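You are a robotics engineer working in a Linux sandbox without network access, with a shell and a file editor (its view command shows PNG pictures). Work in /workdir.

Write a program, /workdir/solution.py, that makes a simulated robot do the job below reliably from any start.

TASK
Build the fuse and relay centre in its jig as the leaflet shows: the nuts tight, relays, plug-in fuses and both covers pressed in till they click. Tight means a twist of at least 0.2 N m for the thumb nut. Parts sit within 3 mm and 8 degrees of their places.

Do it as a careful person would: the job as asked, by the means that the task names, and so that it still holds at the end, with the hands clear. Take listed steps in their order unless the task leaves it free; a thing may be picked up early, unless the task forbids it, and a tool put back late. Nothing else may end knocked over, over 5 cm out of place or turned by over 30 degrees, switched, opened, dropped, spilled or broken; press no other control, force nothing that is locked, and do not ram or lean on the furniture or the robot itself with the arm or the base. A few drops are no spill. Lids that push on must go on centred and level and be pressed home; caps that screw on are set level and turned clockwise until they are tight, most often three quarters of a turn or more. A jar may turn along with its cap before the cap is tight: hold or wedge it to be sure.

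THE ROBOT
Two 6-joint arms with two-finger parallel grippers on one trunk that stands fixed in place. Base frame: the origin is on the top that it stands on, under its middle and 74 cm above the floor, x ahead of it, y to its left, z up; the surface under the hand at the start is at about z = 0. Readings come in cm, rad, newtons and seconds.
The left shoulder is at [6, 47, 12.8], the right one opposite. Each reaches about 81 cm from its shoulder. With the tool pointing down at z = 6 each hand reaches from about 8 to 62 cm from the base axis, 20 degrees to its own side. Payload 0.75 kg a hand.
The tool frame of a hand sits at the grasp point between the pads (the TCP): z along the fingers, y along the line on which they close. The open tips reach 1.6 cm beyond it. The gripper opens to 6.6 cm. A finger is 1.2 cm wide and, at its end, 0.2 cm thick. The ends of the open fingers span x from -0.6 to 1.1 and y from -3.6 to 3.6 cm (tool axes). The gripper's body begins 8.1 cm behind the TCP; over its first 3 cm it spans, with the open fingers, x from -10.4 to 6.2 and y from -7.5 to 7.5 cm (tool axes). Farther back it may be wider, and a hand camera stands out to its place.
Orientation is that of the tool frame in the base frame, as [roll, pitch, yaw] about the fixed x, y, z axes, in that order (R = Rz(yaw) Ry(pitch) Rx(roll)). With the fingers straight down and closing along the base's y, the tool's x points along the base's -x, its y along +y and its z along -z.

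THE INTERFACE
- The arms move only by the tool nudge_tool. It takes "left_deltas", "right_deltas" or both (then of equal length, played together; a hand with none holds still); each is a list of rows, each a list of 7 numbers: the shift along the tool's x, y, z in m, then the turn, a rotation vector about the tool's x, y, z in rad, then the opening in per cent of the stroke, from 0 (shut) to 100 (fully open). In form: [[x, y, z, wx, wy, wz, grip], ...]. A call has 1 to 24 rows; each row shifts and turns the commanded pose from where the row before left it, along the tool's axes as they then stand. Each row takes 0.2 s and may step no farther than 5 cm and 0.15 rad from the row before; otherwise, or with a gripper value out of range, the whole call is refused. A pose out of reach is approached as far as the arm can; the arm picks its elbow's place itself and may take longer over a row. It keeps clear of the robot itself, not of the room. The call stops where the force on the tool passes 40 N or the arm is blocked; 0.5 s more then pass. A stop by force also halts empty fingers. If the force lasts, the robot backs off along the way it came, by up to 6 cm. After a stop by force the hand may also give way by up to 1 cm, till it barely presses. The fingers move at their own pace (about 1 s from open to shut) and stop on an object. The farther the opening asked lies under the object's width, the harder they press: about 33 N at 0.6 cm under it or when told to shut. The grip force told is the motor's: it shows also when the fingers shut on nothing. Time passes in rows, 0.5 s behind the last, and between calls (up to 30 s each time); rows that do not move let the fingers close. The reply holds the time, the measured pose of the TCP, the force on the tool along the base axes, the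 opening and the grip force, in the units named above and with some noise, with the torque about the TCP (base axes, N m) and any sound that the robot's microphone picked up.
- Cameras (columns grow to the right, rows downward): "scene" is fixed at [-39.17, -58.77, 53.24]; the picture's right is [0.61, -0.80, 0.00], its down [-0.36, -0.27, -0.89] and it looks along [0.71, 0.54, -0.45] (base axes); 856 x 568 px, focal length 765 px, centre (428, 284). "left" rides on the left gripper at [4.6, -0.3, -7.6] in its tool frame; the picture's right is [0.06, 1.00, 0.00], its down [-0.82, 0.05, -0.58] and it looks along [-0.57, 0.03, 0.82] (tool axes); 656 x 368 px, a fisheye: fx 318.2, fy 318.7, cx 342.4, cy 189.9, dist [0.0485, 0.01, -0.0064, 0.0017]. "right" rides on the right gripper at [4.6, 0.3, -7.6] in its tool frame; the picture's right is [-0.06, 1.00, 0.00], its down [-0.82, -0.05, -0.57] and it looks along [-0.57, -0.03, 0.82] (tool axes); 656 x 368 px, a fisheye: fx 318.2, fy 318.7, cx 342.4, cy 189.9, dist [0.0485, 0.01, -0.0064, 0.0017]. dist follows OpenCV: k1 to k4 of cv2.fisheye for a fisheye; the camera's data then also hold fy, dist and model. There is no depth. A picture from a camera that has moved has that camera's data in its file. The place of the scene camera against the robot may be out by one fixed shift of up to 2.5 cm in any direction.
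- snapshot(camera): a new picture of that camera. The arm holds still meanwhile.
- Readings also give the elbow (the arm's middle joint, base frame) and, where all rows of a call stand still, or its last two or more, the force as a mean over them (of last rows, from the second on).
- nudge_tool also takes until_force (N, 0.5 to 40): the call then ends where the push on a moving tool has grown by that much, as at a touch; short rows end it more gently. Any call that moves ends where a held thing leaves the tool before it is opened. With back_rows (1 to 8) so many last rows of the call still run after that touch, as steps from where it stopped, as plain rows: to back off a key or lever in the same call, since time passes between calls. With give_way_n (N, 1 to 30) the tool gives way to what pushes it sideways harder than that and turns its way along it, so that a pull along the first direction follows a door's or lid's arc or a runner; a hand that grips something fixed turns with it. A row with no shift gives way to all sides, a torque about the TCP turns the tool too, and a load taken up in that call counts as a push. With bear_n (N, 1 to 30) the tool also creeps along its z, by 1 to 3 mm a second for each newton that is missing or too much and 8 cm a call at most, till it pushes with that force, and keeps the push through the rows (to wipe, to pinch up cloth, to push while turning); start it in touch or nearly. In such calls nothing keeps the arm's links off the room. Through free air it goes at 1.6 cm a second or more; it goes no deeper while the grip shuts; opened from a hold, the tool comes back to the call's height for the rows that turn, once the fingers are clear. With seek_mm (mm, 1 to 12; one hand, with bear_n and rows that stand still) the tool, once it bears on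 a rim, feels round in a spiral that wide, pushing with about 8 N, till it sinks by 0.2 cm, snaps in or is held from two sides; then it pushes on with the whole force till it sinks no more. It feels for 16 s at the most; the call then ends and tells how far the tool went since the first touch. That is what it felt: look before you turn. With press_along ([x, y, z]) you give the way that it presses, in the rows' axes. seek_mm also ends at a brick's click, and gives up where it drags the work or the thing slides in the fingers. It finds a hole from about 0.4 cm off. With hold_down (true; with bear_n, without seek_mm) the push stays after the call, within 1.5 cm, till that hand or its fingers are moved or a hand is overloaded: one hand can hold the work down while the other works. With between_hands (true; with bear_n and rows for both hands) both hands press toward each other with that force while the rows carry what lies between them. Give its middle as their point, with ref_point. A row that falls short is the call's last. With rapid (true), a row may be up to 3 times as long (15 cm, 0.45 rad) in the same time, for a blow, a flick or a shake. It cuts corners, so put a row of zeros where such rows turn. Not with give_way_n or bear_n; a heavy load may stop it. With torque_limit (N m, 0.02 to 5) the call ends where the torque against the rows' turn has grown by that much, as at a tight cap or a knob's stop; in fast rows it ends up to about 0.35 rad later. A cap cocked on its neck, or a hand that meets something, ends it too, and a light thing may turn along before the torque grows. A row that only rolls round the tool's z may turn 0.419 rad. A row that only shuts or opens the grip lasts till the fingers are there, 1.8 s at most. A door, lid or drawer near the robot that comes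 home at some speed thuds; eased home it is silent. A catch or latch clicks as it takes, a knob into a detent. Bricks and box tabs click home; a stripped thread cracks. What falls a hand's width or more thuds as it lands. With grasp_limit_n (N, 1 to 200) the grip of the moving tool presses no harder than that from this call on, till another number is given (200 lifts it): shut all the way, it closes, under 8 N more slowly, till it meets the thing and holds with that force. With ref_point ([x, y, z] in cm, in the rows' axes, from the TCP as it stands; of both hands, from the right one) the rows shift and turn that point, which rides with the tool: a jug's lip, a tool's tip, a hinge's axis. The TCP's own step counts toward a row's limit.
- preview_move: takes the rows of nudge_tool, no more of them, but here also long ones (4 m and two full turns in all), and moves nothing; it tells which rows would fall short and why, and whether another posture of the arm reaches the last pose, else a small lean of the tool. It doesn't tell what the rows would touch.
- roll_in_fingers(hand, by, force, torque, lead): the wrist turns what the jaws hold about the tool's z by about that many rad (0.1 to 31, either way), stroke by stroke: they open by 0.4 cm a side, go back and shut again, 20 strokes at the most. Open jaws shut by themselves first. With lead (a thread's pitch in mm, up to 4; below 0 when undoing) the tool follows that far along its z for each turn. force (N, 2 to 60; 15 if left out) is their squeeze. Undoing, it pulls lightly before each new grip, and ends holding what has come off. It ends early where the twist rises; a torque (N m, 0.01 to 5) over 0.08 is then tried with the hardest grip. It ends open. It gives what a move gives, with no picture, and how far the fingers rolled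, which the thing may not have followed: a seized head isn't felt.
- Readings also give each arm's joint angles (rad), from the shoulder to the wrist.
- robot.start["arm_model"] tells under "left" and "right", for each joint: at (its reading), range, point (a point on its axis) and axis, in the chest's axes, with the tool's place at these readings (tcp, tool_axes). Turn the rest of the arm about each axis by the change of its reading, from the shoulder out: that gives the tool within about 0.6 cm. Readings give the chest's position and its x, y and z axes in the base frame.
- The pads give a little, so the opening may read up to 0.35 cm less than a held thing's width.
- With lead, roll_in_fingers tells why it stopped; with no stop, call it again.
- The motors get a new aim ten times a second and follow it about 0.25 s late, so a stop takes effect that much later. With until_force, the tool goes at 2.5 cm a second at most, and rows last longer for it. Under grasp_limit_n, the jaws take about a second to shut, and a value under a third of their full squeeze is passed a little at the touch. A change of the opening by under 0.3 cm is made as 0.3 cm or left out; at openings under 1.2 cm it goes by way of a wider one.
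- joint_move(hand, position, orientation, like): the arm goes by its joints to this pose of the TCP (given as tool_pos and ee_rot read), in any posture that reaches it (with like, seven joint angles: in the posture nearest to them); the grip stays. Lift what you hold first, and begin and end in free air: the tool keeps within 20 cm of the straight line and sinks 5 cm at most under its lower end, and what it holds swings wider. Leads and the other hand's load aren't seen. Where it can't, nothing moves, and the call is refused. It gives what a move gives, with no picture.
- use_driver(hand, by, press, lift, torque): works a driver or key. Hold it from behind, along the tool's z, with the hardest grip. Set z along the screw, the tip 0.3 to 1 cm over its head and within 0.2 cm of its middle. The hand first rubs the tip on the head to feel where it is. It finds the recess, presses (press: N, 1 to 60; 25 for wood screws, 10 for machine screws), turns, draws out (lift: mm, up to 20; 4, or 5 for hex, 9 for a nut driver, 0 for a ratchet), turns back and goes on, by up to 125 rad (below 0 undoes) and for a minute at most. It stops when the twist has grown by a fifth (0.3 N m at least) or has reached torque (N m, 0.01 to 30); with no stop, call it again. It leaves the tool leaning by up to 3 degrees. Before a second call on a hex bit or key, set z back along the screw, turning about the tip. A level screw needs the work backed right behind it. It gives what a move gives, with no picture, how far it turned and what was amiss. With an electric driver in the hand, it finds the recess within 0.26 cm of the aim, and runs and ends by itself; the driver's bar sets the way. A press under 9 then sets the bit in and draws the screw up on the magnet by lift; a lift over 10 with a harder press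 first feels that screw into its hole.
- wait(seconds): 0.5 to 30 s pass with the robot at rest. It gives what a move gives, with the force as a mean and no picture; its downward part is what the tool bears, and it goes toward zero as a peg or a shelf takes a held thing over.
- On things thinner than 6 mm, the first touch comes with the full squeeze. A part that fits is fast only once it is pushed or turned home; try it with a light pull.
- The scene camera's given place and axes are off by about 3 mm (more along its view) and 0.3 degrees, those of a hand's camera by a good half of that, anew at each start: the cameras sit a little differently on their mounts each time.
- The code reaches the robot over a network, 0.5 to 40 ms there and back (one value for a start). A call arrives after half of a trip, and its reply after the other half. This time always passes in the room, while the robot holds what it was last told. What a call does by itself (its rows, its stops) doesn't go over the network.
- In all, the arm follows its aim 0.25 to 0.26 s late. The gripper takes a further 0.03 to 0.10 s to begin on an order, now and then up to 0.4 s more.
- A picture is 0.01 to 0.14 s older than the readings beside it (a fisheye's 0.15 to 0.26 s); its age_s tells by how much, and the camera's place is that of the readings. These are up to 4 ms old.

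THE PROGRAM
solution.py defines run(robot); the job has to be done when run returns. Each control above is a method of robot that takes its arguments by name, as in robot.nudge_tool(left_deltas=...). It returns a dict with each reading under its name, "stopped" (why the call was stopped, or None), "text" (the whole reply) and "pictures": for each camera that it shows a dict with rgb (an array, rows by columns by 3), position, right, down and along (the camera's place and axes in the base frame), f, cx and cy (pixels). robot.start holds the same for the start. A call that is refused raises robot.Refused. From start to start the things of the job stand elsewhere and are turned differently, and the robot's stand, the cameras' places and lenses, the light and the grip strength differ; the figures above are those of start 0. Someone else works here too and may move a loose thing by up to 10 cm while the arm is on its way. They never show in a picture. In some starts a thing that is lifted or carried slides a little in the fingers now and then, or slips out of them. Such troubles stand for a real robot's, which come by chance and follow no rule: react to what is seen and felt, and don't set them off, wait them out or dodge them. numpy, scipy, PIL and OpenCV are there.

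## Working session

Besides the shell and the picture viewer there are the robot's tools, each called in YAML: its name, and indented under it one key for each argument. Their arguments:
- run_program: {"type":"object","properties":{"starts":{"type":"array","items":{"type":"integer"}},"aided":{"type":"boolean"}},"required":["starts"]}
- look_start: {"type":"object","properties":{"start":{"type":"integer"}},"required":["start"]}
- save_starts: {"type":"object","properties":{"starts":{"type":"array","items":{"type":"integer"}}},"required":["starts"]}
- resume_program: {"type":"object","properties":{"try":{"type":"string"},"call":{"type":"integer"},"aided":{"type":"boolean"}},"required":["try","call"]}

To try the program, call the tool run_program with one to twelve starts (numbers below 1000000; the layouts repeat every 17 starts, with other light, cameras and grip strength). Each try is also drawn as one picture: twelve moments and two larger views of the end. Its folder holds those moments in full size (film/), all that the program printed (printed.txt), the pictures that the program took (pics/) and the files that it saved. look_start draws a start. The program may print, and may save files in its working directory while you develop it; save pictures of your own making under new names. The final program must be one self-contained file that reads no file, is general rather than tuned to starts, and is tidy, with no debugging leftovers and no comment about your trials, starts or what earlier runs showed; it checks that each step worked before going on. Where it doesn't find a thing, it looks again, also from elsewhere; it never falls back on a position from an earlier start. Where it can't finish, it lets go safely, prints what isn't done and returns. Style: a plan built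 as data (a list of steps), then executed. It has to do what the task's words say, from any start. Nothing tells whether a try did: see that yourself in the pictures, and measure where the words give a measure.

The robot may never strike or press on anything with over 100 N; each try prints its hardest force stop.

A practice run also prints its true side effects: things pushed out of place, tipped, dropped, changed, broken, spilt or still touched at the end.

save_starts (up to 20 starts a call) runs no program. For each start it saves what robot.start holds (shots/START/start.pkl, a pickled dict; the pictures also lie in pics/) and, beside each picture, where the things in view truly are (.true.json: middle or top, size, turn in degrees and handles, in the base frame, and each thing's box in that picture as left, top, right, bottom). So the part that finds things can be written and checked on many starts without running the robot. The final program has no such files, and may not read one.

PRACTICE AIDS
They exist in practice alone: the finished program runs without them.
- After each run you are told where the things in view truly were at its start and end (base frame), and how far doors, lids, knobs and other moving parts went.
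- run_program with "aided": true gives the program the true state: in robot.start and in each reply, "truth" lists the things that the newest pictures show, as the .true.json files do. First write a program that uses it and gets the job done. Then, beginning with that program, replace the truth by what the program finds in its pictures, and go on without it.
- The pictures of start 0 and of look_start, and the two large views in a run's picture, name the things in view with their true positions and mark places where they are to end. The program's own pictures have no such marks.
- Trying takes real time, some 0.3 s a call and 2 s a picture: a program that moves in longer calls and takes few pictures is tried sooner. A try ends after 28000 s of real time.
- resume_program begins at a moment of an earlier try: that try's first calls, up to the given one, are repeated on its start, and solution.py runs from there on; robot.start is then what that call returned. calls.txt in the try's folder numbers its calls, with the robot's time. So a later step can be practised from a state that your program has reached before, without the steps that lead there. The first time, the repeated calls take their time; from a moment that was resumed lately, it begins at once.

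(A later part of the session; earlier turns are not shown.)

```bash
cd /workdir; cat src/74_stock.py src/75_plan.py
```

```text
# ---------------------------------------------------------------- taking stock of the parts

def best_views(bench, views, point, count=3):
    """The pictures that show a point best, from different sides."""
    around, hiders = point + np.c_[circle(0, 0, 1.3, 8), np.full(8, 0.4)], bench.hiders(point)
    merits, chosen = {}, []
    for view in views:
        eye = view.pose[:3, 3]
        clear = view.shows(view.project(around)) & ~np.any([bodies.hide(around, eye) for bodies in hiders] + [np.zeros(8, bool)], 0)
        if clear.sum() > 3:
            merits[view] = clear.mean() ** 2 * max(0.05, view.steepness(point)) / norm(eye - point)
    while merits and len(chosen) < count:
        chosen.append(max(merits, key=merits.get))
        merits = {view: merit * min(1.0, 0.4 + 1.5 * angle_between(view.pose[:3, 3] - point, chosen[-1].pose[:3, 3] - point))
                  for view, merit in merits.items() if view is not chosen[-1]}
    return chosen


def take_stock(bench, views, kinds, region=TABLE):
    """Adds the small parts of these kinds that the pictures show and that are not yet on the list."""
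    found = []
    for merit, kind, place in spots(views, kinds, bench.things(), region):
        lacking = NEEDED[kind] - sum(part.kind is kind for part in bench.parts)
        rivals = [part.merit for part in found if part.kind is kind and part.merit > merit]
        if merit < 0.3 or len(rivals) >= lacking or any(part.kind is kind and norm(part.core - place) < 1.8 for part in found):
            continue
        if any(kind is other and norm(place - where) < 1.5 for other, where in bench.false_spots):
            continue
        fit = recognise(best_views(bench, views, place), kind, place, bench.things())
        found.append(Part(kind, fit.pose, fit.score))
        found[-1].merit = merit * min(1.0, fit.score / 0.45) ** 2
    for part in sorted(found, key=lambda part: -part.merit):
        if part.merit > 0.12 and sum(other.kind is part.kind for other in bench.parts) < NEEDED[part.kind]:
            if all(other.bodies.distance(part.core[None])[0] > 0.3 for other in bench.parts):
                bench.parts.append(part)
                log("  stock", part.kind.name, part.core.round(1), "merit %.2f score %.2f" % (part.merit, part.score))  # DEV


def find_covers(bench, views):
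    for kind in COVERS:
        if not any(part.kind is kind for part in bench.parts):
            fit = find_standing(views, kind.shape, kind.shape.solids, bench.things(), range(0, 180, 5))
            if fit.score > 0.12:
                bench.parts.append(Part(kind, fit.pose, fit.score))
            log("  stock", kind.name, fit.pose[:3, 3].round(1), "score %.2f" % fit.score)  # DEV


def survey(bench, views=()):
    """Looks the whole table over and lists the loose parts anew; the first time, also what else stands there."""
    views = list(views)
    for arm in sorted(bench.arms.values(), key=lambda arm: arm.tool[1, 3] * arm.side):
        views += look_round(bench, arm, TABLE_VIEWS if bench.unknown else BOX_VIEWS[:3] + TABLE_VIEWS)
    if bench.unknown:
        bench.unknown = []
        for shape, yaws in ((POCKET_TRAY, range(-90, 90, 3)), (PEG_TRAY, range(-90, 90, 3)), (LEAFLET, range(-40, 41, 2))):
            bench.fixtures.append(Thing(shape, find_standing(views, shape, shape.solids[:1], bench.things(), yaws).pose))
    bench.parts = [part for part in bench.parts if part.fitted]
    find_covers(bench, views)
    take_stock(bench, views, [kind for kind in NEEDED if kind not in COVERS])


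def view_places(bench, arm, point, distance, *but):
    """Poses from which the camera sees a point: (pose, direction toward the camera, cost)."""
    things, hiders, places = bench.things(), bench.hiders(point, *but), []
    around = point + np.c_[circle(0, 0, 1.2, 8), np.full(8, 0.3)]
    for tilt in (-35, -21, -5, 10, 25):
        for yaw in range(-150, 151, 30):
            pose = viewpoint(point, distance, heading(point - arm.kin.shoulder) + yaw * DEG, tilt * DEG)
            q = arm.reach(pose)
            if q is not None and min(bench.room(arm, q, FULL_OPENING, things)) > 1.0:
                eye = (pose @ arm.mount)[:3, 3]
                hidden = np.any([bodies.hide(around, eye) for bodies in hiders] + [np.zeros(8, bool)], axis=0).mean()
                places.append((pose, unit(eye - point), arm.effort(q) + 3 * hidden + 0.15 * abs(q[5] - arm.q[5])))
    return places


def look_closely(bench, arm, point, distance, earlier, *but):
    """A picture of a point from straight above, or else from a side that the earlier ones did not show."""
    def cost(place):
        apart = [angle_between(place[1], view.pose[:3, 3] - point) for view in earlier]
        return place[2] + (3 * max(0.0, 0.85 - min(apart)) if apart else 2 * angle_between(place[1], UP))

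    arm.grip = FULL_OPENING
    for farther in (0, 5, 12):
        places = view_places(bench, arm, point, distance + farther, *but)
        if len(places) > 3:
            break
    if not places:
        raise Trouble("it cannot be seen from anywhere")
    bench.travel(arm, min(places, key=cost)[0])
    return arm.look()


def nearest_arm(bench, point, preferred, reach=64):
    """The preferred arm, unless the point lies far on the other's side."""
    return preferred if norm(point[:2] - preferred.kin.shoulder[:2]) < reach else bench.arms["left" if point[1] > 0 else "right"]


def square_about(point, half):
    return (point[0] - half, point[0] + half), (point[1] - half, point[1] + half)


def refit_neighbours(bench, views, part):
    for thing in bench.things(part, bench.box):
        if thing.near(part.core, 7) and thing.shape not in (POLE, ARM_BASE) and not getattr(thing, "fitted", False):
            hiders = bench.hiders(part.core, thing)
            fit = fit_shape(views, thing.shape, thing.pose, thing.pose, (0.4, 0.4, 0.1, 0.01, 0.01, 0.03), (9, 5, 3, 2), hiders)
            if fit.score > 0.35 and fit.seen > 25:
                thing.pose = fit.pose


def examine(bench, arm, part):
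    """Finds from close by how a part lies; tells whether it is still there."""
    kind, views, fit = part.kind, [], None
    arm, distance = nearest_arm(bench, part.core, arm), 10 + 2 * kind.shape.radius
    while len(views) < 4:
        views.append(look_closely(bench, arm, part.core, distance, views, part))
        if len(views) < 2:
            continue
        things = bench.things(part)
        if kind in COVERS:
            fit = refit(views, kind, part.pose, bench.hiders(part.core, part), (0.5, 0.5, 0.2, 0.01, 0.01, 0.05), (0.8, 0.4, 0.2, 0.1))
            fit.doubt = 0.0
        else:
            near = spots(views, [kind], things, square_about(part.core, 4.5))
            near = [place for merit, _, place in near if merit > 0.25 and norm((place - part.core)[:2]) < 2.2]
            if not near and len(views) > 2:
                return False
            fit = recognise(views, kind, near[0] if near else part.core, things)
        log("  examine", kind.name, len(views), apply(fit.pose, kind.core).round(2), "up", fit.pose[2, :3].round(2), "score %.2f doubt %.2f odd %.2f" % (fit.score, fit.doubt, oddness(kind, fit.pose, things)))  # DEV
        if fit.score > kind.clear_score * (1.0, 0.85, 0.6)[len(views) - 2] and fit.doubt < (0.72, 0.85, 1.1)[len(views) - 2]:
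            part.pose, part.score, part.known = fit.pose, fit.score, True
            refit_neighbours(bench, views, part)
            return True
    return False


def search(bench, arm, kind, point):
    """Looks for a part round where it was lost."""
    arm, views = nearest_arm(bench, point, arm), []
    for _ in range(3):
        views.append(look_closely(bench, arm, point * (1, 1, 0) + UP, 32, views))
    if kind in COVERS:
        find_covers(bench, views)
    else:
        take_stock(bench, views, [kind], square_about(point, 16))
# ---------------------------------------------------------------- choosing grips

HOVER = 3.0
STEEPEST = math.cos(58 * DEG)

# A hand at a part: the part's pose as the grip has it, the tool's pose, the opening that clears the part, and the cost.
Hold = namedtuple("Hold", "arm grip pose tool opening cost")
# Taking a part and putting it somewhere; final tells whether that is its place in the box.
Move = namedtuple("Move", "cost take put final")
# What is added to a move's cost when it only turns a part over, and when it does not even do that.
TURNED_OVER, NO_BETTER = 10.0, 20.0


def levelled(tool, core, share):
    """The tool's pose with this share of its sideways lean taken out."""
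    closing = tool[:3, 1]
    turn = unit(np.cross(closing, UP)) * -math.asin(closing[2]) * share
    return shift(*core) @ from_twist([0.0, 0.0, 0.0, *turn]) @ shift(*-core) @ tool


def straddles(kind, tool, opening):
    """Whether the open fingers, at a pose in a part's frame, are clear of that part."""
    return (kind.shape.bodies.distance(apply(tool, hand_points(opening))).min() > 0.02
            and finger_bodies(round(opening, 1)).distance(apply(inv(tool), kind.points)).min() > 0.02)


def try_hold(bench, arm, kind, pose, grip, share, things, taking):
    """A hold, if the arm reaches it and the fingers have room."""
    sunk = apply(pose, kind.shape.corners)[:, 2].min()
    sunk = sunk if sunk < 0.3 else 0.0
    standing = raised(pose, -sunk)
    tool, roll = standing @ grip.pose, abs(pose[2, :3] @ grip.pose[:3, 1])
    if share:
        tool = levelled(tool, apply(standing, kind.core), share)
    if apply(tool, TIP_CORNERS)[:, 2].min() - abs(tool[2, 1]) * grip.width / 2 < 0.08 or tool[2, 2] > -STEEPEST:
        return None
    q = arm.reach(tool)
    if q is None or arm.reach(raised(tool, HOVER)) is None:
        return None
    for play in (1.6, 0.8) if taking else (0.6,):
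        opening = grip.width + play + 2 * roll * share
        among, over = bench.room(arm, q, opening, things)
        if among > 0 and over > 0 and straddles(kind, inv(standing) @ tool, opening):
            among = min(among, bench.room(arm, q, grip.width, things)[0])
            cost = arm.effort(q) + 1 + tool[2, 2] + 0.7 * max(0.0, 1 - among / 0.7) + roll * (1 + 2 * share)
            cost += 0.3 * (taking and play < 1) + bench.setbacks_at(tool)
            return Hold(arm, grip, pose, raised(tool, sunk), opening, cost) if among > 0 else None
    return None


def holds(bench, arm, kind, pose, grips, things, taking):
    """For each of these grips, the best way to take a part at a pose, or else to put it there."""
    found, grips = {}, list(grips)
    axes = np.array([grip.pose[:3, :3] for grip in grips]).reshape(-1, 3, 3)
    for turned in (pose @ turn for turn in kind.turns):
        _, rolls, ups = (turned[2, :3] @ axes).T
        for index in np.flatnonzero((ups < -0.4) & (np.abs(rolls) < 0.72)):
            grip = grips[index]
            for share in (0.0, 0.5, 1.0) if taking and abs(rolls[index]) > 0.1 else (0.0,):
                least = found[grip].cost if grip in found else 99.0
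                if 1 + ups[index] + abs(rolls[index]) < least - 0.1:
                    hold = try_hold(bench, arm, kind, turned, grip, share, things, taking)
                    if hold and hold.cost < least:
                        found[grip] = hold
    return found


def cheapest(moves):
    return min((move for move in moves if move), key=lambda move: move.cost, default=None)


def pair_up(takes, puts, final):
    """The cheapest move by a grip that serves at both ends, or None."""
    return cheapest(Move(take.cost + puts[grip].cost + grip.cost, take, puts[grip], final) for grip, take in takes.items() if grip in puts)


def free_spots(bench, arms, things, count=2):
    """The roomiest places on the table within easy reach of these arms."""
    places = level_grid((10, 53), (-54, 55), 1.5, 2.0).reshape(-1, 3)
    merit = np.minimum(np.min([thing.bodies.distance(places) for thing in things], axis=0), 9.0)
    merit -= 0.3 * np.maximum(0, np.abs(places[:, 1]) - 46)
    for tool in bench.setbacks:
        merit -= 3 * (np.linalg.norm(places - tool[:3, 3], axis=1) < 5)
    for arm in arms:
        away = np.linalg.norm(places[:, :2] - arm.kin.shoulder[:2], axis=1)
        merit -= 0.12 * np.abs(away - 40) + 20 * ((away < 24) | (away > 56))
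    chosen = []
    for place in places[np.argsort(-merit)]:
        if len(chosen) < count and all(norm(place - other) > 7 for other in chosen):
            chosen.append(place)
    return chosen


def ways_to_lie(kind, rest, places):
    round_one = len(kind.turns) > 2 and abs(rest[2, 2]) > 0.99
    return [kind.lying(rest, *place[:2], yaw * DEG) for place in places for yaw in range(0, 360, 360 if round_one else 30)]


def best_takes(bench, arm, part, things):
    takes = holds(bench, arm, part.kind, part.pose, part.kind.grips, things, True)
    return dict(sorted(takes.items(), key=lambda item: item[1].cost + item[0].cost)[:40])


def lay_ready(bench, part, takes, arm, fitter, fittings, things):
    """The best move that lays a part down so that it can be fitted from there, or else at least turns it over."""
    kind, moves = part.kind, []
    places = free_spots(bench, {arm, fitter}, things)
    now = np.argmin(leans(kind, part.pose))
    for order, rest in enumerate(kind.rests):
        ranked = []
        for pose in ways_to_lie(kind, rest, places):
            onward = pair_up(holds(bench, fitter, kind, pose, fittings, things, True), fittings, True)
            ranked.append((0.5 * order + (onward.cost if onward else TURNED_OVER if order < now else NO_BETTER), pose))
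        for cost, pose in sorted(ranked, key=lambda entry: entry[0]):
            if moves and cost > cheapest(moves).cost - 0.4:
                break
            move = pair_up(takes, holds(bench, arm, kind, pose, takes, things, False), False)
            if move:
                moves.append(move._replace(cost=cost + 0.4 * move.cost))
        if moves and cheapest(moves).cost < TURNED_OVER:
            break
    return cheapest(moves)


def plan_move(bench, part, goal, fitter, things):
    """The next move that brings a part toward its goal, or None."""
    kind = part.kind
    fittings = holds(bench, fitter, kind, goal, [grip for grip in kind.grips if grip.final], things, False)
    if not fittings:
        return None
    direct = pair_up(holds(bench, fitter, kind, part.pose, fittings, things, True), fittings, True)
    if direct and direct.cost < 3.0:
        return direct
    moves = [direct._replace(cost=direct.cost - 1.5)] if direct else []
    for arm in sorted(bench.arms.values(), key=lambda arm: arm is not fitter):
        takes = {} if arm is not fitter and cheapest(moves) else best_takes(bench, arm, part, things)
        if takes:
            moves.append(lay_ready(bench, part, takes, arm, fitter, fittings, things))
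    return cheapest(moves)


def lay_aside(bench, arm, kind, takes, things):
    """The best move by one of these holds that lays a part on any free spot, or None."""
    places = free_spots(bench, [arm], things)
    for rest in kind.rests:
        move = cheapest(pair_up(takes, holds(bench, arm, kind, pose, takes, things, False), False) for pose in ways_to_lie(kind, rest, places))
        if move:
            return move
    return None


def ways_out(bench, arm, part, things):
    """Shifts over the table that bring a part into the open, those that let it be taken first."""
    points, ranked = apply(part.pose, part.kind.points), []
    least = min(clearance(things, points), 0.3) - 0.2
    for way in (apply(rot_z(yaw * DEG), (length, 0.0, 0.0)) for yaw in range(0, 360, 20) for length in (2.0, 4.0, 7.0)):
        if all(clearance(things, points + share * way) > least for share in np.linspace(0, 1, 7)[1:]):
            away = norm((part.core + way - arm.kin.shoulder)[:2])
            ranked.append((0.15 * abs(away - 40) + 0.15 * norm(way) - clearance(things, points + way), way))
    ways = [way for _, way in sorted(ranked, key=lambda entry: entry[0])[:10]]
    return sorted(ways, key=lambda way: not best_takes(bench, arm, Part(part.kind, shift(*way) @ part.pose), things))


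def plan_push(bench, arm, part, ways, things, height):
    """A hold with the shut fingertips so high behind a part, and the first of these shifts that it has room for; or None."""
    def behind(way, yaw, tilt):
        tool = tool_down((0, 0, 0), heading(way) + yaw * DEG, tilt * DEG)
        tool[:3, 3] = *(part.core - apply(tool, TIP))[:2], height - apply(tool, TIP_CORNERS)[:, 2].min()
        while not straddles(part.kind, inv(part.pose) @ tool, 0.0):
            tool = shift(*-0.15 * unit(way)) @ tool
        return shift(*-0.2 * unit(way)) @ tool

    def cost(tool):
        q = arm.reach(tool)
        among = bench.room(arm, q, 0.0, things)[0] if q is not None else -1.0
        return arm.effort(q) + 1 + tool[2, 2] + max(0.0, 1 - among) + bench.setbacks_at(tool) if among > 0 else math.inf

    for way in ways:
        tools = [behind(way, yaw, tilt) for yaw in range(0, 360, 30) for tilt in range(-30, 31, 15)]
        for tool in sorted(tools, key=lambda tool: cost(tool) - 2 * abs(tool[:3, 1] @ unit(way))):
            if all(cost(shift(*step) @ tool) < math.inf for step in (0 * UP, HOVER * UP, way / 2, way, way + HOVER * UP)):
                return Hold(arm, None, part.pose, tool, 0.0, 0.0), way
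    return None
```

```bash
cd /workdir; cat src/80_skills.py
```

```text
# ---------------------------------------------------------------- taking and putting

def squeezed(in_hand, grip, core):
    """A part's pose in the hand once the pads have squared and centred it."""
    axis, middle = in_hand[:3, :3] @ grip.pose[:3, 1], apply(in_hand, core)
    turn = unit(np.cross(axis, (0, 1, 0))) * angle_between(axis, (0, 1, 0))
    return from_twist([middle[0], 0.0, middle[2], *turn]) @ shift(*-middle) @ in_hand


def glance(bench, arm, part, pose):
    """Fits a part, whose pose is nearly known, in one picture from where the hand stands."""
    spread = (0.25, 0.25, 0.08, 0.02, 0.02, 0.06)
    view, hiders = arm.look(), bench.hiders(apply(pose, part.kind.core), part)
    fits = [refit([view], part.kind, pose, hiders, spread, lengths) for lengths in ((0.8, 0.5, 0.3, 0.15, 0.08), (0.3, 0.15, 0.08))]
    return max(fits, key=lambda fit: fit.score)


def come_down(bench, part, take):
    """Brings the fingers down to a part, by a last look at it; gives the tool's pose there."""
    arm, hover = take.arm, raised(take.tool, HOVER)
    openings = np.linspace(min(FULL_OPENING, max(5.0, take.opening + 2.0)), take.opening, 5)
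    arm.grip = next((wide for wide in openings if bench.room(arm, arm.reach(hover), wide, bench.things())[0] > 0.2), take.opening)
    bench.travel(arm, hover)
    seen, part.known = glance(bench, arm, part, take.pose), False
    log("   last look %.2f (was %.2f) seen %.0f" % (seen.score, part.score, seen.seen), (seen.pose - take.pose)[:3, 3].round(2))  # DEV
    if seen.score > part.kind.faint_score:
        part.pose = seen.pose
    elif part.lost_at is not None and norm(part.core - part.lost_at) < 0.5:
        part.pose = take.pose
    else:
        part.lost_at = part.core
        raise Trouble("it is no longer where it was")
    tool = part.pose @ inv(take.pose) @ take.tool
    arm.set_grip(take.opening)
    arm.lower(tool, (2.2, 1.5, 0.9))
    arm.lower(tool, (0.4, 0.0), free=False)
    log("   at grip", arm.miss(tool).round(2), arm.force)  # DEV
    if norm(arm.miss(tool)) > 0.6:
        raise Trouble("the fingers did not get down to it")
    return tool


def push(bench, part, hold, way):
    """Pushes a part over the table with the shut fingertips."""
    arm = hold.arm
    with bench.trying(hold.tool):
        tool = shift(*way) @ come_down(bench, part, hold)
        arm.move(shift(*0.3 * unit(way)) @ tool, 0.7, free=False)
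    log("   pushed", arm.miss(tool).round(2), arm.force)  # DEV
    arm.move(shift(*-0.3 * unit(way)) @ arm.tool, free=False)
    arm.rise(HOVER)
    part.pose = shift(*way) @ part.pose


def pick(bench, part, take):
    """Takes a part and lifts it."""
    arm = take.arm
    with bench.trying(take.tool):
        come_down(bench, part, take)
        arm.set_grip(max(0.0, take.grip.width - 1.0))
        log("   shut", arm.opening, take.grip.width)  # DEV
        if not -0.45 < arm.opening - take.grip.width < 0.3:
            arm.set_grip(take.opening)
            raise Trouble("the fingers missed it")
        arm.held, arm.hold, part.handled = part, take, True
        arm.in_hand = arm.as_taken = squeezed(inv(arm.tool) @ part.pose, take.grip, part.kind.core)
        arm.rise(HOVER)
        if not see_in_hand(arm, arm.look(), part.shape):
            raise Trouble("it does not lie in the fingers as planned")


def still_holds(arm):
    return arm.opening > arm.hold.grip.width - 0.5


def see_in_hand(arm, view, shape):
    """Finds where the held part lies between the fingers; that it has slid far is believed only on clear evidence."""
    kind, pose = arm.held.kind, view.tool @ arm.as_taken
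    if not still_holds(arm):
        raise Trouble("it slipped out of the fingers")
    frame = view.tool @ shift(*apply(arm.as_taken, kind.core))

    def fitted(slide):
        start = frame @ slide @ inv(frame) @ pose
        return fit_shape([view], shape, start, frame, (0.2, 0.05, 0.15, 0.01, 0.04, 0.015), (10, 6, 4, 3))

    fit = fitted(np.eye(4))
    shifts = [(0.0, 0.0)] if fit.score > 0.7 * kind.clear_score else [(x, z) for x in (-0.4, 0.0, 0.4) for z in (0.0, 0.5)]
    others = [fitted(shift(x, 0.0, z) @ rot_y(turn)) for x, z in shifts for turn in (-0.25, 0.0, 0.25)]
    fit = max([fit] + [other for other in others if other.score > 1.35 * fit.score and other.seen > 0.8 * fit.seen], key=lambda fit: fit.score)
    log("   in hand %.2f seen %.0f" % (fit.score, fit.seen), to_twist(inv(frame) @ fit.pose @ inv(pose) @ frame).round(3))  # DEV
    if fit.score > 0.5 * kind.clear_score:
        arm.in_hand = inv(view.tool) @ fit.pose
    return fit.score > 0.5 * kind.clear_score


def let_go(arm, opening):
    part, arm.held = arm.held, None
    part.pose = arm.tool @ arm.in_hand
    arm.set_grip(opening)
    arm.rise(HOVER)


def set_down(bench, put):
    """Lays the held part on the table and sees whether it stayed as it was laid."""
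    arm, part = put.arm, put.arm.held
    with bench.trying(put.tool):
        bench.travel(arm, raised(put.tool, HOVER))
        see_in_hand(arm, arm.look(), part.shape)
        tool = put.pose @ inv(arm.in_hand)
        tool = raised(tool, max(0.0, 0.08 - apply(tool, hand_points(arm.opening))[:, 2].min()))
        arm.lower(tool, (1.6, 0.8))
        arm.lower(tool, (0.3, 0.0), free=False)
    log("   put down", arm.miss(tool).round(2), arm.force)  # DEV
    let_go(arm, put.opening + 0.8)
    arm.set_grip(FULL_OPENING)
    seen = glance(bench, arm, part, make_pose(put.pose, (*part.pose[:2, 3], put.pose[2, 3])))
    log("   lies %.2f" % seen.score)  # DEV
    part.pose, part.score, part.known = seen.pose, seen.score, seen.score > part.kind.clear_score


# ---------------------------------------------------------------- fitting parts to the box

def see_box(bench, view, *hiders):
    """The box's pose as one picture has it."""
    hiders = [*hiders, *(part.bodies for part in bench.parts if part.fitted and part.shape.opaque)]
    fit = fit_box(view, bench.box.pose, hiders=hiders)
    if fit.score < 0.45:
        fit = max(fit, fit_box(view, bench.box.pose, True, hiders), key=lambda fit: fit.score)
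    log("   box %.2f seen %.0f" % (fit.score, fit.seen), to_twist(inv(bench.box.pose) @ fit.pose).round(3))  # DEV
    return fit.pose if fit.score > 0.3 else bench.box.pose


def aim_at_box(bench, arm, place):
    """From a picture with the part in the hand: the tool's pose that brings the part to a place in the box."""
    view = arm.look()
    if not see_in_hand(arm, view, arm.held.kind.on_box):
        raise Trouble("it does not lie in the fingers as planned")
    held = Thing(arm.held.shape, view.tool @ arm.in_hand)
    goal = see_box(bench, view, *[held.bodies] * held.shape.opaque) @ place @ inv(arm.in_hand)
    q = arm.kin.inverse(goal)
    if q is None or clearance(bench.things(), apply(bench.box.pose @ place @ inv(arm.in_hand), hand_points(arm.opening))) < -0.1:
        raise Trouble("it has slid too far in the fingers")
    return goal


def enter(arm, goal, foot, step):
    """Lowers the held part onto its studs or into its pocket, feeling for the way if need be; tells whether it went in."""
    arm.lower(goal, step.entry + np.array([0.15, -0.1, -0.35, -0.6]), free=False)
    left = -arm.miss(goal, foot)[2]
    log("   entered", arm.miss(goal, foot).round(2), arm.force)  # DEV
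    if left < step.entry - 0.3 and not step.snug:
        arm.lower(goal, [height for height in (0.5, 0.0, -0.25) if height < step.entry - 0.7], free=False)
        return True
    arm.feel_for_hole(6.0, 0.3)
    log("   felt", arm.miss(goal, foot).round(2), arm.force, arm.reply["stopped"], arm.sounds)  # DEV
    return -arm.miss(goal, foot)[2] < step.entry - 0.15 and norm(arm.miss(goal, foot)[:2]) < 0.6


def seat(bench, step, put):
    """Brings the held part into its place and lets go of it."""
    arm, part = put.arm, put.arm.held
    place = inv(bench.box.pose) @ put.pose
    aside = shift(*bench.box.pose[:3, 1] * step.aside)
    bench.travel(arm, aside @ raised(put.tool, step.entry + 4.0))
    goal, arm.sounds = aim_at_box(bench, arm, place), []
    arm.lower(aside @ goal, step.entry + np.array([2.6, 1.6]))
    for leeway in (0.2, 0.2, 0.3, 0.3, 0.3):
        arm.lower(goal, step.entry + np.array([1.1, 0.7, 0.4]))
        goal, foot = aim_at_box(bench, arm, place), apply(arm.in_hand, part.shape.low * UP)
        log("   over its place", arm.miss(raised(goal, step.entry), foot).round(2), (to_twist(goal @ inv(arm.tool))[3:] / DEG).round(1))  # DEV
        if norm(arm.miss(goal, foot)[:2]) < leeway and (enter(arm, goal, foot, step) or arm.heard_click):
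            break
        arm.rise(step.entry + 1.7 + arm.miss(goal, foot)[2])
    else:
        raise Trouble("it does not go in")
    log("   seated", arm.miss(goal, foot).round(2), arm.force)  # DEV
    let_go(arm, put.opening)
    part.pose, part.fitted, part.clicked = bench.box.pose @ step.place, True, arm.heard_click


def over_box(bench, arm, point, yaws):
    """Brings the fingers upright over a point of the box; gives the tool's pose with its middle line's tip on that point."""
    tools = [tool_down(point, yaw) @ shift(z=-TIP[2]) for yaw in yaws]
    reached = [(tool, arm.reach(bench.box.pose @ tool)) for tool in tools]
    costs = [arm.effort(q) - min(0.0, bench.room(arm, q, arm.grip, bench.fixtures)[0]) if q is not None else 99.0 for _, q in reached]
    tool = tools[int(np.argmin(costs))]
    bench.travel(arm, raised(bench.box.pose @ tool, HOVER))
    return see_box(bench, arm.look()) @ tool


def press(bench, arm, part, step):
    """Presses on a part with the fingertips, harder and harder till it clicks."""
    if part.clicked:
        return
    arm = nearest_arm(bench, part.core, arm, 54)
    arm.grip = part.kind.grips[0].width - 1.1
    tool = over_box(bench, arm, apply(step.place, part.shape.high * UP) + step.travel * UP, (0.5 * math.pi, -0.5 * math.pi))
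    tool = tool @ shift(-TIP[0] / 2)
    arm.lower(tool, (2.2, 1.5, 0.9, 0.5, 0.2))
    arm.move(raised(tool, -0.35), 0.2, free=False)
    touching, arm.sounds = arm.aim, []
    log("   touch", arm.miss(tool).round(2), arm.force)  # DEV
    with contextlib.suppress(Stopped):
        force = 0
        while not arm.heard_click and force < 80:
            force += 7 if arm.force[2] < 30 else min(20 + 8 * part.troubles, 36)
            arm.bear_down(touching, force)
            log("   press", force, arm.miss(tool).round(2), arm.force, arm.sounds)  # DEV
        arm.bear_down(touching, 0)
    log("   pressed", arm.miss(tool).round(2), arm.force, arm.sounds, arm.reply["stopped"])  # DEV
    part.clicked = arm.heard_click or (part.troubles > 1 and arm.miss(tool)[2] > step.travel - 0.17)
    arm.rise(HOVER)
    if not part.clicked:
        part.troubles += 1
        raise Trouble("it did not click")


def tighten(bench, arm, part, step):
    """Turns a nut down by strokes of the wrist, and then on till it takes the twist asked for."""
    arm.grip = 3.5
    stud = step.place[:3, 3]
    toward = heading(apply(bench.box.pose, stud) - arm.kin.shoulder) - heading(bench.box.pose[:, 0])
    tool = over_box(bench, arm, stud + 0.4 * UP, [toward])
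    arm.lower(tool, (2.2, 1.5, 0.9, 0.4, 0.0))
    arm.hang(tool[:3, 3])
    log("   at nut", arm.miss(tool).round(2), arm.force, arm.q[5].round(2))  # DEV
    for stroke in range(16):
        arm.roll(-2.3 - arm.aim[5])
        arm.set_grip(1.6)
        if arm.opening < 2.1:
            raise Trouble("the nut is not on its stud")
        try:
            arm.roll(4.6, torque_limit=0.3)
        except Stopped as stop:
            log("   stop", stroke, (tool - arm.tool)[:3, 3].round(2), arm.force, arm.torque, stop)  # DEV
            if "torque" not in str(stop):
                raise
            break
        log("   stroke", stroke, (tool - arm.tool)[:3, 3].round(2), arm.force, arm.torque[2], arm.opening)  # DEV
        arm.set_grip(3.5)
    twists = []
    while len(twists) < 8 and sum(twist > 1.7 * NUT_TWIST for twist in twists) < 2:
        arm.roll(0.06)
        twists.append(arm.torque[2])
    log("   twists", np.array(twists))  # DEV
    arm.set_grip(3.5)
    arm.rise(HOVER)
    if max(twists) < 1.4 * NUT_TWIST:
        raise Trouble("the nut is not tight")


def measure(bench, views, part, step):
    """How a part sits against its place: its shift, the angle that it is off by, and how well it was seen."""
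    goal = bench.box.pose @ step.place
    hiders, anchored = bench.hiders(goal[:3, 3], part), [copy.copy(view) for view in views]
    for view in anchored:
        view.pose = bench.box.pose @ inv(see_box(bench, view)) @ view.pose
    spread, reaches = (0.15, 0.15, 0.25, 0.05, 0.05, 0.05), reaches_for(views, goal[:3, 3], (0.35, 0.2, 0.12, 0.08))
    starts = [raised(goal, height) for height in {0.0, step.travel}]
    fit = max((fit_shape(anchored, part.kind.on_box, start, shift(*start[:3, 3]), spread, reaches, hiders) for start in starts),
              key=lambda fit: fit.score)
    gap = (fit.pose - goal)[:3, 3]
    log("   measure", step.name, gap.round(2), "angle %.1f score %.2f seen %.0f" % (turn_between(part.kind, fit.pose, goal) / DEG, fit.score, fit.seen))  # DEV
    return gap, turn_between(part.kind, fit.pose, goal), fit.score
```

```bash
cd /workdir; cat src/90_job.py; cat exp/dev.py; cat exp/rec.py
```

```text
# ---------------------------------------------------------------- the job

NUT_TWIST = 0.2

# One part: where it ends in the box's frame, what finishes it and how far down that takes it, how far above
# where it is let go it first meets the box, whether its fit is so snug that the way in has to be felt for,
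# and how far to the left it comes down so as to pass its neighbour.
Step = namedtuple("Step", "name kind hand place finish travel entry snug aside", defaults=[False, 0.0])


def across(x, y, z):
    return shift(x, y, z) @ rot_z(math.pi / 2)


ROWS = (("far", ROW), ("near", -ROW))
# For each column of pockets: the height of a plug's middle when it is home, and what goes into the far and the near row.
PLUGS = [(3.68, POWER_RELAY, POWER_RELAY), (3.68, MICRO_RELAY, MICRO_RELAY),
         (3.45, FUSE_20, FUSE_30), (3.45, FUSE_40, FUSE_20), (3.45, FUSE_30, FUSE_60)]
PLAN = [
    Step("busbar", BUSBAR, "left", across(0.0, STUD_COLUMNS[0], 4.82), None, 0.0, 1.6),
    *(Step(kind.name, kind, "left", across(x, 8.65, 4.7), None, 0.0, 1.36) for kind, (_, x) in zip((STRIP_150, STRIP_100), ROWS)),
    *(Step(f"thumb nut {column + 1}, {row} row", NUT, "left", across(x, y, 5.6), tighten, 0.7, 0.47)
      for column, y in enumerate(STUD_COLUMNS) for row, x in ROWS),
    *(Step(f"{kind.name}, {row} row", kind, "right", across(x, y, z), press, 0.5, 0.35, snug=True)
      for (z, *kinds), y in zip(PLUGS, POCKET_COLUMNS) for kind, (row, x) in zip(kinds, ROWS)),
    Step("stud cover", STUD_COVER, "left", shift(0.0, 8.585, LEDGE + 2.35), press, 0.12, 0.65),
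    Step("socket cover", SOCKET_COVER, "right", shift(0.0, -5.535, LEDGE + 1.85), press, 0.12, 0.65, aside=-0.6),
]
NEEDED = Counter(step.kind for step in PLAN)


def locate(bench, arm, kind):
    """A loose part of a kind, seen from close by; what is not where it was is looked for nearby, then everywhere."""
    surveys = 0
    while bench.loose(kind) or surveys < 2:
        if not bench.loose(kind):
            bench.false_spots = [] if surveys else bench.false_spots
            survey(bench)
            surveys += 1
            continue
        part = min(bench.loose(kind), key=lambda part: (not part.handled, not part.known, norm(part.core - arm.kin.shoulder)))
        if part.known or examine(bench, arm, part):
            return part
        bench.parts.remove(part)
        bench.false_spots.append((kind, part.core))
        search(bench, arm, kind, part.core)
    raise Trouble("it was not found")


def shift_about(bench, arm, part, roll):
    """Tips a part that lies on its edge over, or else pushes it into the open; tells whether that could be done."""
    arm, things = nearest_arm(bench, part.core, arm), bench.things(part)
    if roll:
        ways = [-1.5 * unit(part.pose[:3, 2] * (1, 1, 0))] if abs(part.pose[2, 2]) < 0.5 else []
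    else:
        ways = [] if best_takes(bench, arm, part, things) else ways_out(bench, arm, part, things)
    planned = plan_push(bench, arm, part, ways, things, part.core[2] + 0.2 if roll else max(0.3, part.core[2] - 0.8))
    log("  push", part.kind.name, planned and planned[1].round(1))  # DEV
    if planned:
        push(bench, part, *planned)
    return bool(planned)


def make_room(bench, arm, part, goal):
    """Lays aside the loose part that lies nearest to a part or to its goal."""
    others = [other for other in bench.parts if other is not part and not other.fitted]
    for other in sorted(others, key=lambda other: other.bodies.distance(np.array([part.core, goal[:3, 3]])).min())[:3]:
        if examine(bench, arm, other):
            mover, things = nearest_arm(bench, other.core, arm), bench.things(other)
            move = lay_aside(bench, mover, other.kind, best_takes(bench, mover, other, things), things)
            if move:
                pick(bench, other, move.take)
                return set_down(bench, move.put)
    raise Trouble("there is no way to take it")


def fetch(bench, step):
    """Gets a part into the hand that fits it; gives the hold by which it goes in."""
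    arm, goal = bench.arms[step.hand], raised(bench.box.pose @ step.place, step.travel)
    for _ in range(6):
        part = locate(bench, arm, step.kind)
        move = plan_move(bench, part, goal, arm, bench.things(part))
        if (move is None or move.cost > NO_BETTER) and shift_about(bench, arm, part, move is not None):
            continue
        if move is None:
            make_room(bench, arm, part, goal)
            continue
        log("  move", move.final, move.take.arm.hand, "cost %.2f" % move.cost, "tilts %.0f %.0f" % tuple(angle_between(h.tool[:3, 2], -UP) / DEG for h in move[1:3]), "width", move.take.grip.width, move.put.tool[:3, 3].round(1))  # DEV
        pick(bench, part, move.take)
        if move.final:
            return move.put
        set_down(bench, move.put)
        part.known &= move.cost < TURNED_OVER
    raise Trouble("there is no way to take it")


def recover(bench):
    """Brings both hands into free air, empty."""
    reply = bench.robot.wait(seconds=0.5)
    for arm in bench.arms.values():
        arm.read(reply)
        if arm.held and not still_holds(arm):
            arm.held.pose, arm.held = shift(*arm.tool[:2, 3], 1.0), None
            arm.set_grip(arm.hold.opening)
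        if not arm.held and arm.opening > arm.grip + 0.3:
            arm.set_grip(min(FULL_OPENING, arm.opening + 0.8))
        if arm.tool[2, 3] < 12:
            arm.rise(HOVER)
        if arm.held:
            move = lay_aside(bench, arm, arm.held.kind, {arm.hold.grip: arm.hold}, bench.things())
            if move is None:
                raise Trouble("there is no place to lay it down")
            set_down(bench, move.put)


def sits_right(bench, views, part, step, height):
    gap, angle, score = measure(bench, views, part, step)
    return score > 0.6 * part.kind.clear_score and norm(gap[:2]) < 0.35 and -0.3 < gap[2] < height + 0.3 and angle < 12 * DEG


def check(bench, arm, part, step, height):
    """Whether a part sits in its place, at most so high; a picture that says no is checked from elsewhere."""
    arm.set_grip(FULL_OPENING)
    views = [arm.look()]
    while not sits_right(bench, views, part, step, height):
        if len(views) == 3:
            return False
        views.append(look_closely(bench, arm, part.core, 12 + 2 * part.shape.radius, views, part))
    return True


def carry_out(bench, step):
    arm, part, reason = bench.arms[step.hand], None, None
    for _ in range(10):
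        try:
            if reason:
                recover(bench)
            if part is None or not part.fitted:
                put = fetch(bench, step)
                part = arm.held
                seat(bench, step, put)
            part.fitted = check(bench, arm, part, step, step.travel)
            if not part.fitted:
                raise Trouble("it does not sit in its place")
            if step.finish:
                step.finish(bench, arm, part, step)
            return part
        except (Trouble, bench.robot.Refused) as trouble:
            reason = trouble
            log("  TROUBLE", step.name, trouble)  # DEV
    raise Trouble(f"{step.name}: {reason}")


def get_ready(bench):
    if bench.box: return  # DEV
    unfold(bench)
    survey(bench, calibrate_arms(bench))


def run(robot):
    bench, done = Bench(robot), {}
    try:
        get_ready(bench)
        for step in PLAN:
            if step.name in done or skipped(step): continue  # DEV
            checkpoint(bench, done, step)  # DEV
            done[step.name] = carry_out(bench, step)
    except (Trouble, robot.Refused) as trouble:
        log("STOPPED", trouble); print("STOPPED", trouble); done = {step.name: None for step in PLAN} | done  # DEV
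        print(f"Stopped at {trouble}. Not done:", "; ".join(step.name for step in PLAN if step.name not in done))
    checkpoint(bench, done, None)  # DEV
    with contextlib.suppress(Trouble, robot.Refused):
        recover(bench)
        for arm in bench.arms.values():
            bench.park(arm)
import re, io, glob, json
np.set_printoptions(precision=3,suppress=True,linewidth=200)
_R=[None]; SKIP=[]
def log(*a):
    r=_R[0]; line=' '.join(str(x) for x in a); r.txt.write('%4d %s\n'%(r.n,line)); r.txt.flush()
    if 'TROUBLE' in line: r.nt=r.__dict__.get('nt',0)+1
def _names():
    G=globals(); N={}
    for n,v in G.items():
        if isinstance(v,(Kind,Shape)) or isinstance(v,type) and v.__module__==__name__: N[id(v)]=('g',n)
        if isinstance(v,Kind):
            N[id(v.shape)]=('s',n)
            for i,g in enumerate(v.grips): N[id(g)]=('grip',n,i)
    return N
class _P(pickle.Pickler):
    def persistent_id(s,o): return ('robot',) if isinstance(o,Rec) else ('hold',) if isinstance(o,Hold) else s.N.get(id(o))
class _U(pickle.Unpickler):
    def persistent_load(s,k):
        G=globals()
        return _R[0] if k[0]=='robot' else None if k[0]=='hold' else G[k[1]] if k[0]=='g' else G[k[1]].shape if k[0]=='s' else G[k[1]].grips[k[2]]
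def _key(rep): return '%.1f_%.2f_%.2f_%.2f'%(rep['time'],rep['left_tool_pos'][0],rep['right_tool_pos'][1],rep['right_tool_pos'][0])
def checkpoint(bench,done,step):
    r=bench.robot; rep=r.wait(seconds=0.5)
    for a in bench.arms.values(): a.read(rep); a.reply=None
    os.makedirs('ck',exist_ok=True)
    with open(f'ck/{r.n}.pk','wb') as f:
        p=_P(f); p.N=_names(); p.dump((bench,done,r.n))
    open('/workdir/data/ck_index.txt','a').write(f'{_key(rep)} {os.path.abspath(f"ck/{r.n}.pk")}\n')
    log('CKPT',step.name if step else 'end','t=%.0f cpu=%.0f real=%.0f'%(rep['time'],time.process_time(),time.time()-r.t0))
def resumed(r):
    if r.start['time']<1: return Bench(r),{}
    idx=[l.split() for l in open('/workdir/data/ck_index.txt')]; k=np.array([float(x) for x in _key(r.start).split('_')])
    path=min(idx[::-1],key=lambda e: np.abs((np.array([float(x) for x in e[0].split('_')])-k)*[.1,1,1,1]).sum())[1]
    bench,done,r.n=_U(open(path,'rb')).load(); log('resumed',path)
    class S0: start=pickle.load(open('/workdir/shots/0/start.pkl','rb'))
    upgrade(bench,S0)
    for a in bench.arms.values(): a.read(r.start)
    return bench,done
def upgrade(bench,r):
    fresh=Bench(r)
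    for h,a in bench.arms.items(): a.__dict__={**vars(fresh.arms[h]),**vars(a)}
    for p in bench.parts: p.__dict__={**vars(Part(p.kind,p.pose)),**vars(p)}
    bench.__dict__={**vars(fresh),**vars(bench)}
    return bench
def skipped(step): return any(re.search(s,step.name) for s in SKIP)
_run=run
def run(robot):
    _R[0]=r=Rec(robot,True); r.txt=open('log.txt','w')
    try: _run(r)
    finally: print('END troubles',r.__dict__.get('nt',0),'t=%.0f calls=%d cpu=%.0f real=%.0f'%(r.last['time'],r.n,time.process_time(),time.time()-r.t0))
import pickle, time, os, sys
class Rec:
    """dev wrapper: logs each call and reply (pictures as jpg/png refs)"""
    def __init__(s, robot, keep=False):
        s.r=robot; s.Refused=robot.Refused; s.start=s.start0=s.last=robot.start; s.n=0; s.keep=keep
        s.f=open('log.pkl','wb'); s.dump('start',{},robot.start,0); s.t0=time.time()
    def dump(s,name,kw,rep,dt):
        rep=dict(rep); pics={}
        for c,p in rep.get('pictures',{}).items():
            p=dict(p); rgb=p.pop('rgb')
            if s.keep or name=='start':
                os.makedirs('im',exist_ok=True)
                p['file']=f'im/{s.n:04d}_{c}.png'; cv2.imwrite(p['file'],rgb[:,:,::-1],[cv2.IMWRITE_PNG_COMPRESSION,1])
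            pics[c]=p
        rep['pictures']=pics
        pickle.dump((s.n,name,kw,rep,dt),s.f); s.f.flush()
    def note(s,what,**kw):
        pickle.dump((s.n,'note:'+what,kw,{},0),s.f); s.f.flush()
    def __getattr__(s,name):
        def call(**kw):
            t=time.time()
            try: rep=getattr(s.r,name)(**kw)
            except s.Refused as e:
                s.n+=1; s.dump(name,kw,{'refused':str(e)},time.time()-t); raise
            s.n+=1; s.last=rep if 'time' in rep else s.last; s.dump(name,kw,rep,time.time()-t)
            return rep
        return call
```

```bash
cd /workdir; cat dev/tplan2.py; cat dev/live.py; cat tmp/smoke.py; cat dev/build.py; cat dev/ed.py; ls shots | tr '\n' ' '; ls dev tmp | tr '\n' ' '
```

```text
"""python3 dev/tplan2.py RUN...: dry plan of the whole job from a run's first checkpoint"""
import sys,time; sys.path.insert(0,'/workdir/dev')
from live import *
G['log']=lambda *a:None
for r in sys.argv[1:]:
    b=bench_at(r,125); out=[]; t=time.time()
    for step in PLAN:
        arm=b.arms[step.hand]; goal=raised(b.box.pose@step.place,step.travel); s=''; c=b.loose(step.kind)
        if not c: out.append('?'); continue
        p=min(c,key=lambda p:norm(p.core-arm.kin.shoulder))
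        for k in range(5):
            m=plan_move(b,p,goal,arm,b.things(p))
            if m is None or m.cost>NO_BETTER:
                a=nearest_arm(b,p.core,arm); th=b.things(p)
                ways=[-1.5*unit(p.pose[:3,2]*(1,1,0))] if m else ways_out(b,a,p,th)
                d=plan_push(b,a,p,ways,th,p.core[2]+.2 if m else max(.3,p.core[2]-.8))
                if d is None: s+='X(%s %s up%s)'%(p.kind.name,p.core.round(1),p.pose[2,:3].round(1)); break
                s+='p'; p.pose=shift(*d[1])@p.pose
                if m: break
                continue
            s+='F' if m.final else m.take.arm.hand[0]; p.pose=m.put.pose
            if m.final: break
        p.pose=b.box.pose@step.place; p.fitted=True; out.append(s)
    print(r,' '.join(out),'%.0fs'%(time.time()-t),flush=True)
"""helpers: a run's bench at a checkpoint, and its views by call number"""
import sys,glob,io; sys.path.insert(0,'/workdir/dev')
from util import *
import sol; from sol import *
G=vars(sol); exec(open('/workdir/exp/rec.py').read(),G); G['run']=None; exec(open('/workdir/exp/dev.py').read(),G); G['log']=lambda *a: print(*a)
def rundir(r): return r if r.startswith('/') else sorted(glob.glob(f'/workdir/runs/{r}*'))[0]
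class S0: start=pickle.load(open('/workdir/shots/0/start.pkl','rb'))
def bench_at(r,n):
    d=rundir(r); k=max(int(f.split('/')[-1][:-3]) for f in glob.glob(d+'/ck/*.pk') if int(f.split('/')[-1][:-3])<=n)
    return G['upgrade'](G['_U'](open(f'{d}/ck/{k}.pk','rb')).load()[0],S0)
_L={}
def view(r,b,n0):
    d=rundir(r)
    if d not in _L: _L[d]=load(d)
    last=None; out=None
    for n,name,kw,rep,dt in _L[d]:
        if n>n0: break
        if 'left_tool_pos' in rep: last=rep
        if name=='snapshot': out=(n,kw['camera'],rep,last)
    n,h,rep,last=out; a=b.arms[h]
    class Rb:
        def wait(s,seconds): return last
        def snapshot(s,camera): return {'pictures':{h:pic(d,n,h,rep['pictures'][h])}}
    a.robot=Rb(); v=a.look(); v.truth=rep.get('truth'); v.n=n; v.arm=a; return v
def flip(im): return im[::-1,::-1].copy()
import sys,os,runpy; sys.path.insert(0,'/workdir/dev')
from util import *
run,n=sys.argv[1],int(sys.argv[2])
rep=[l[3] for l in load('/workdir/runs/'+run) if l[0]==n and 'time' in l[3]][0]
os.makedirs('/workdir/tmp/sm',exist_ok=True); os.chdir('/workdir/tmp/sm')
class R:
    start=rep
    class Refused(Exception): pass
    def __getattr__(s,name):
        def f(**kw): print(name); sys.exit()
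        return f
runpy.run_path('/workdir/solution.py')['run'](R())
"""python3 dev/build.py [final | exp/a.py ...]: lines ending in '# DEV' are dropped from the final build"""
import sys,glob
parts=sorted(glob.glob('/workdir/src/*.py'))
src='\n\n'.join(open(p).read().rstrip('\n')+'\n' for p in parts)
clean=''.join(l for l in src.splitlines(True) if not l.rstrip().endswith('# DEV'))
open('/workdir/dev/sol.py','w').write(src+'\n\ndef log(*a): pass\n')
src=src.replace('bench, done = Bench(robot), {}','bench, done = resumed(robot)')
txt=clean if sys.argv[1:]==['final'] else src+''.join('\n\n'+open(e).read() for e in sys.argv[1:])
open('/workdir/solution.py','w').write(txt)
compile(txt,'solution.py','exec'); print(len(txt.splitlines()),'lines')

import dis,builtins,types
G={'__name__':'chk'}; exec(compile(txt,'solution.py','exec'),G); used=set()
def walk(c):
    for i in dis.get_instructions(c):
        if i.opname in('LOAD_GLOBAL','LOAD_NAME'):
            used.add(i.argval)
            if i.opname=='LOAD_GLOBAL' and i.argval not in G and not hasattr(builtins,i.argval): print('UNDEFINED',i.argval,'in',c.co_name)
    for k in c.co_consts:
        if isinstance(k,types.CodeType): walk(k)
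walk(compile(txt,'solution.py','exec'))
if sys.argv[1:]==['final']: print('unused:',[n for n in G if n not in used and not n.startswith('__') and n!='run'])
import re
def sub(f,a,b,n=1):
    f='/workdir/src/'+f if '/' not in f else f
    s=open(f).read(); assert s.count(a)>=1,(f,a); open(f,'w').write(s.replace(a,b,n))
def func(f,name,new,indent=''):
    """replace a whole def"""
    f='/workdir/src/'+f; s=open(f).read()
    m=re.search(rf'^{indent}def {name}\(.*?(?=^{indent}[^\s]|\Z)' if not indent else rf'^{indent}def {name}\(.*?(?=^{indent}[^\s]|^[^\s]|\Z)',s,re.S|re.M); assert m,name
    tail=re.search(r'\n*\Z',m.group(0)).group(0)
    open(f,'w').write(s[:m.start()]+(new.strip('\n')+tail if new else '')+s[m.end():])
0 1 10 11 12 13 14 15 16 17 18 19 2 3 4 5 6 7 8 9 dev: aims.py armfit.py ba.py ba0.py babox.py babox2.py bacover.py baparts.py build.py clean.py ctl.py ed.py evrec.py gfit.py live.py mkclose.py mont.py mos.py mosaic.py replay.py rerun.py seats.py show.py showrec.py slides.py sol.py state.py tcal.py tilts.py tplan.py tplan2.py tr.py util.py  tmp: a.png a.py b.png b1.py c.png c0.txt c1.txt cal3.py cover.py crops.py d.png e1.py f.py f1.py f2.py f3.py f4.py h1.py ih.py ih2.py leaf.py m.png m1.py m2.py m3.py mask_17_left.png mask_17_right.png mask_34_left.png mask_34_right.png mask_t0_left.png mask_t0_right.png mask_t4_left.png mask_t4_right.png mount.py mount2.py o1.txt o2.txt p.txt p0.txt p1.py p1.txt plan2.txt pr.py pr2.py pr3.py ps.log r1.py rec.pkl s1.py s2.py self.pkl sm smoke.py stiff.py stops.py 
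```

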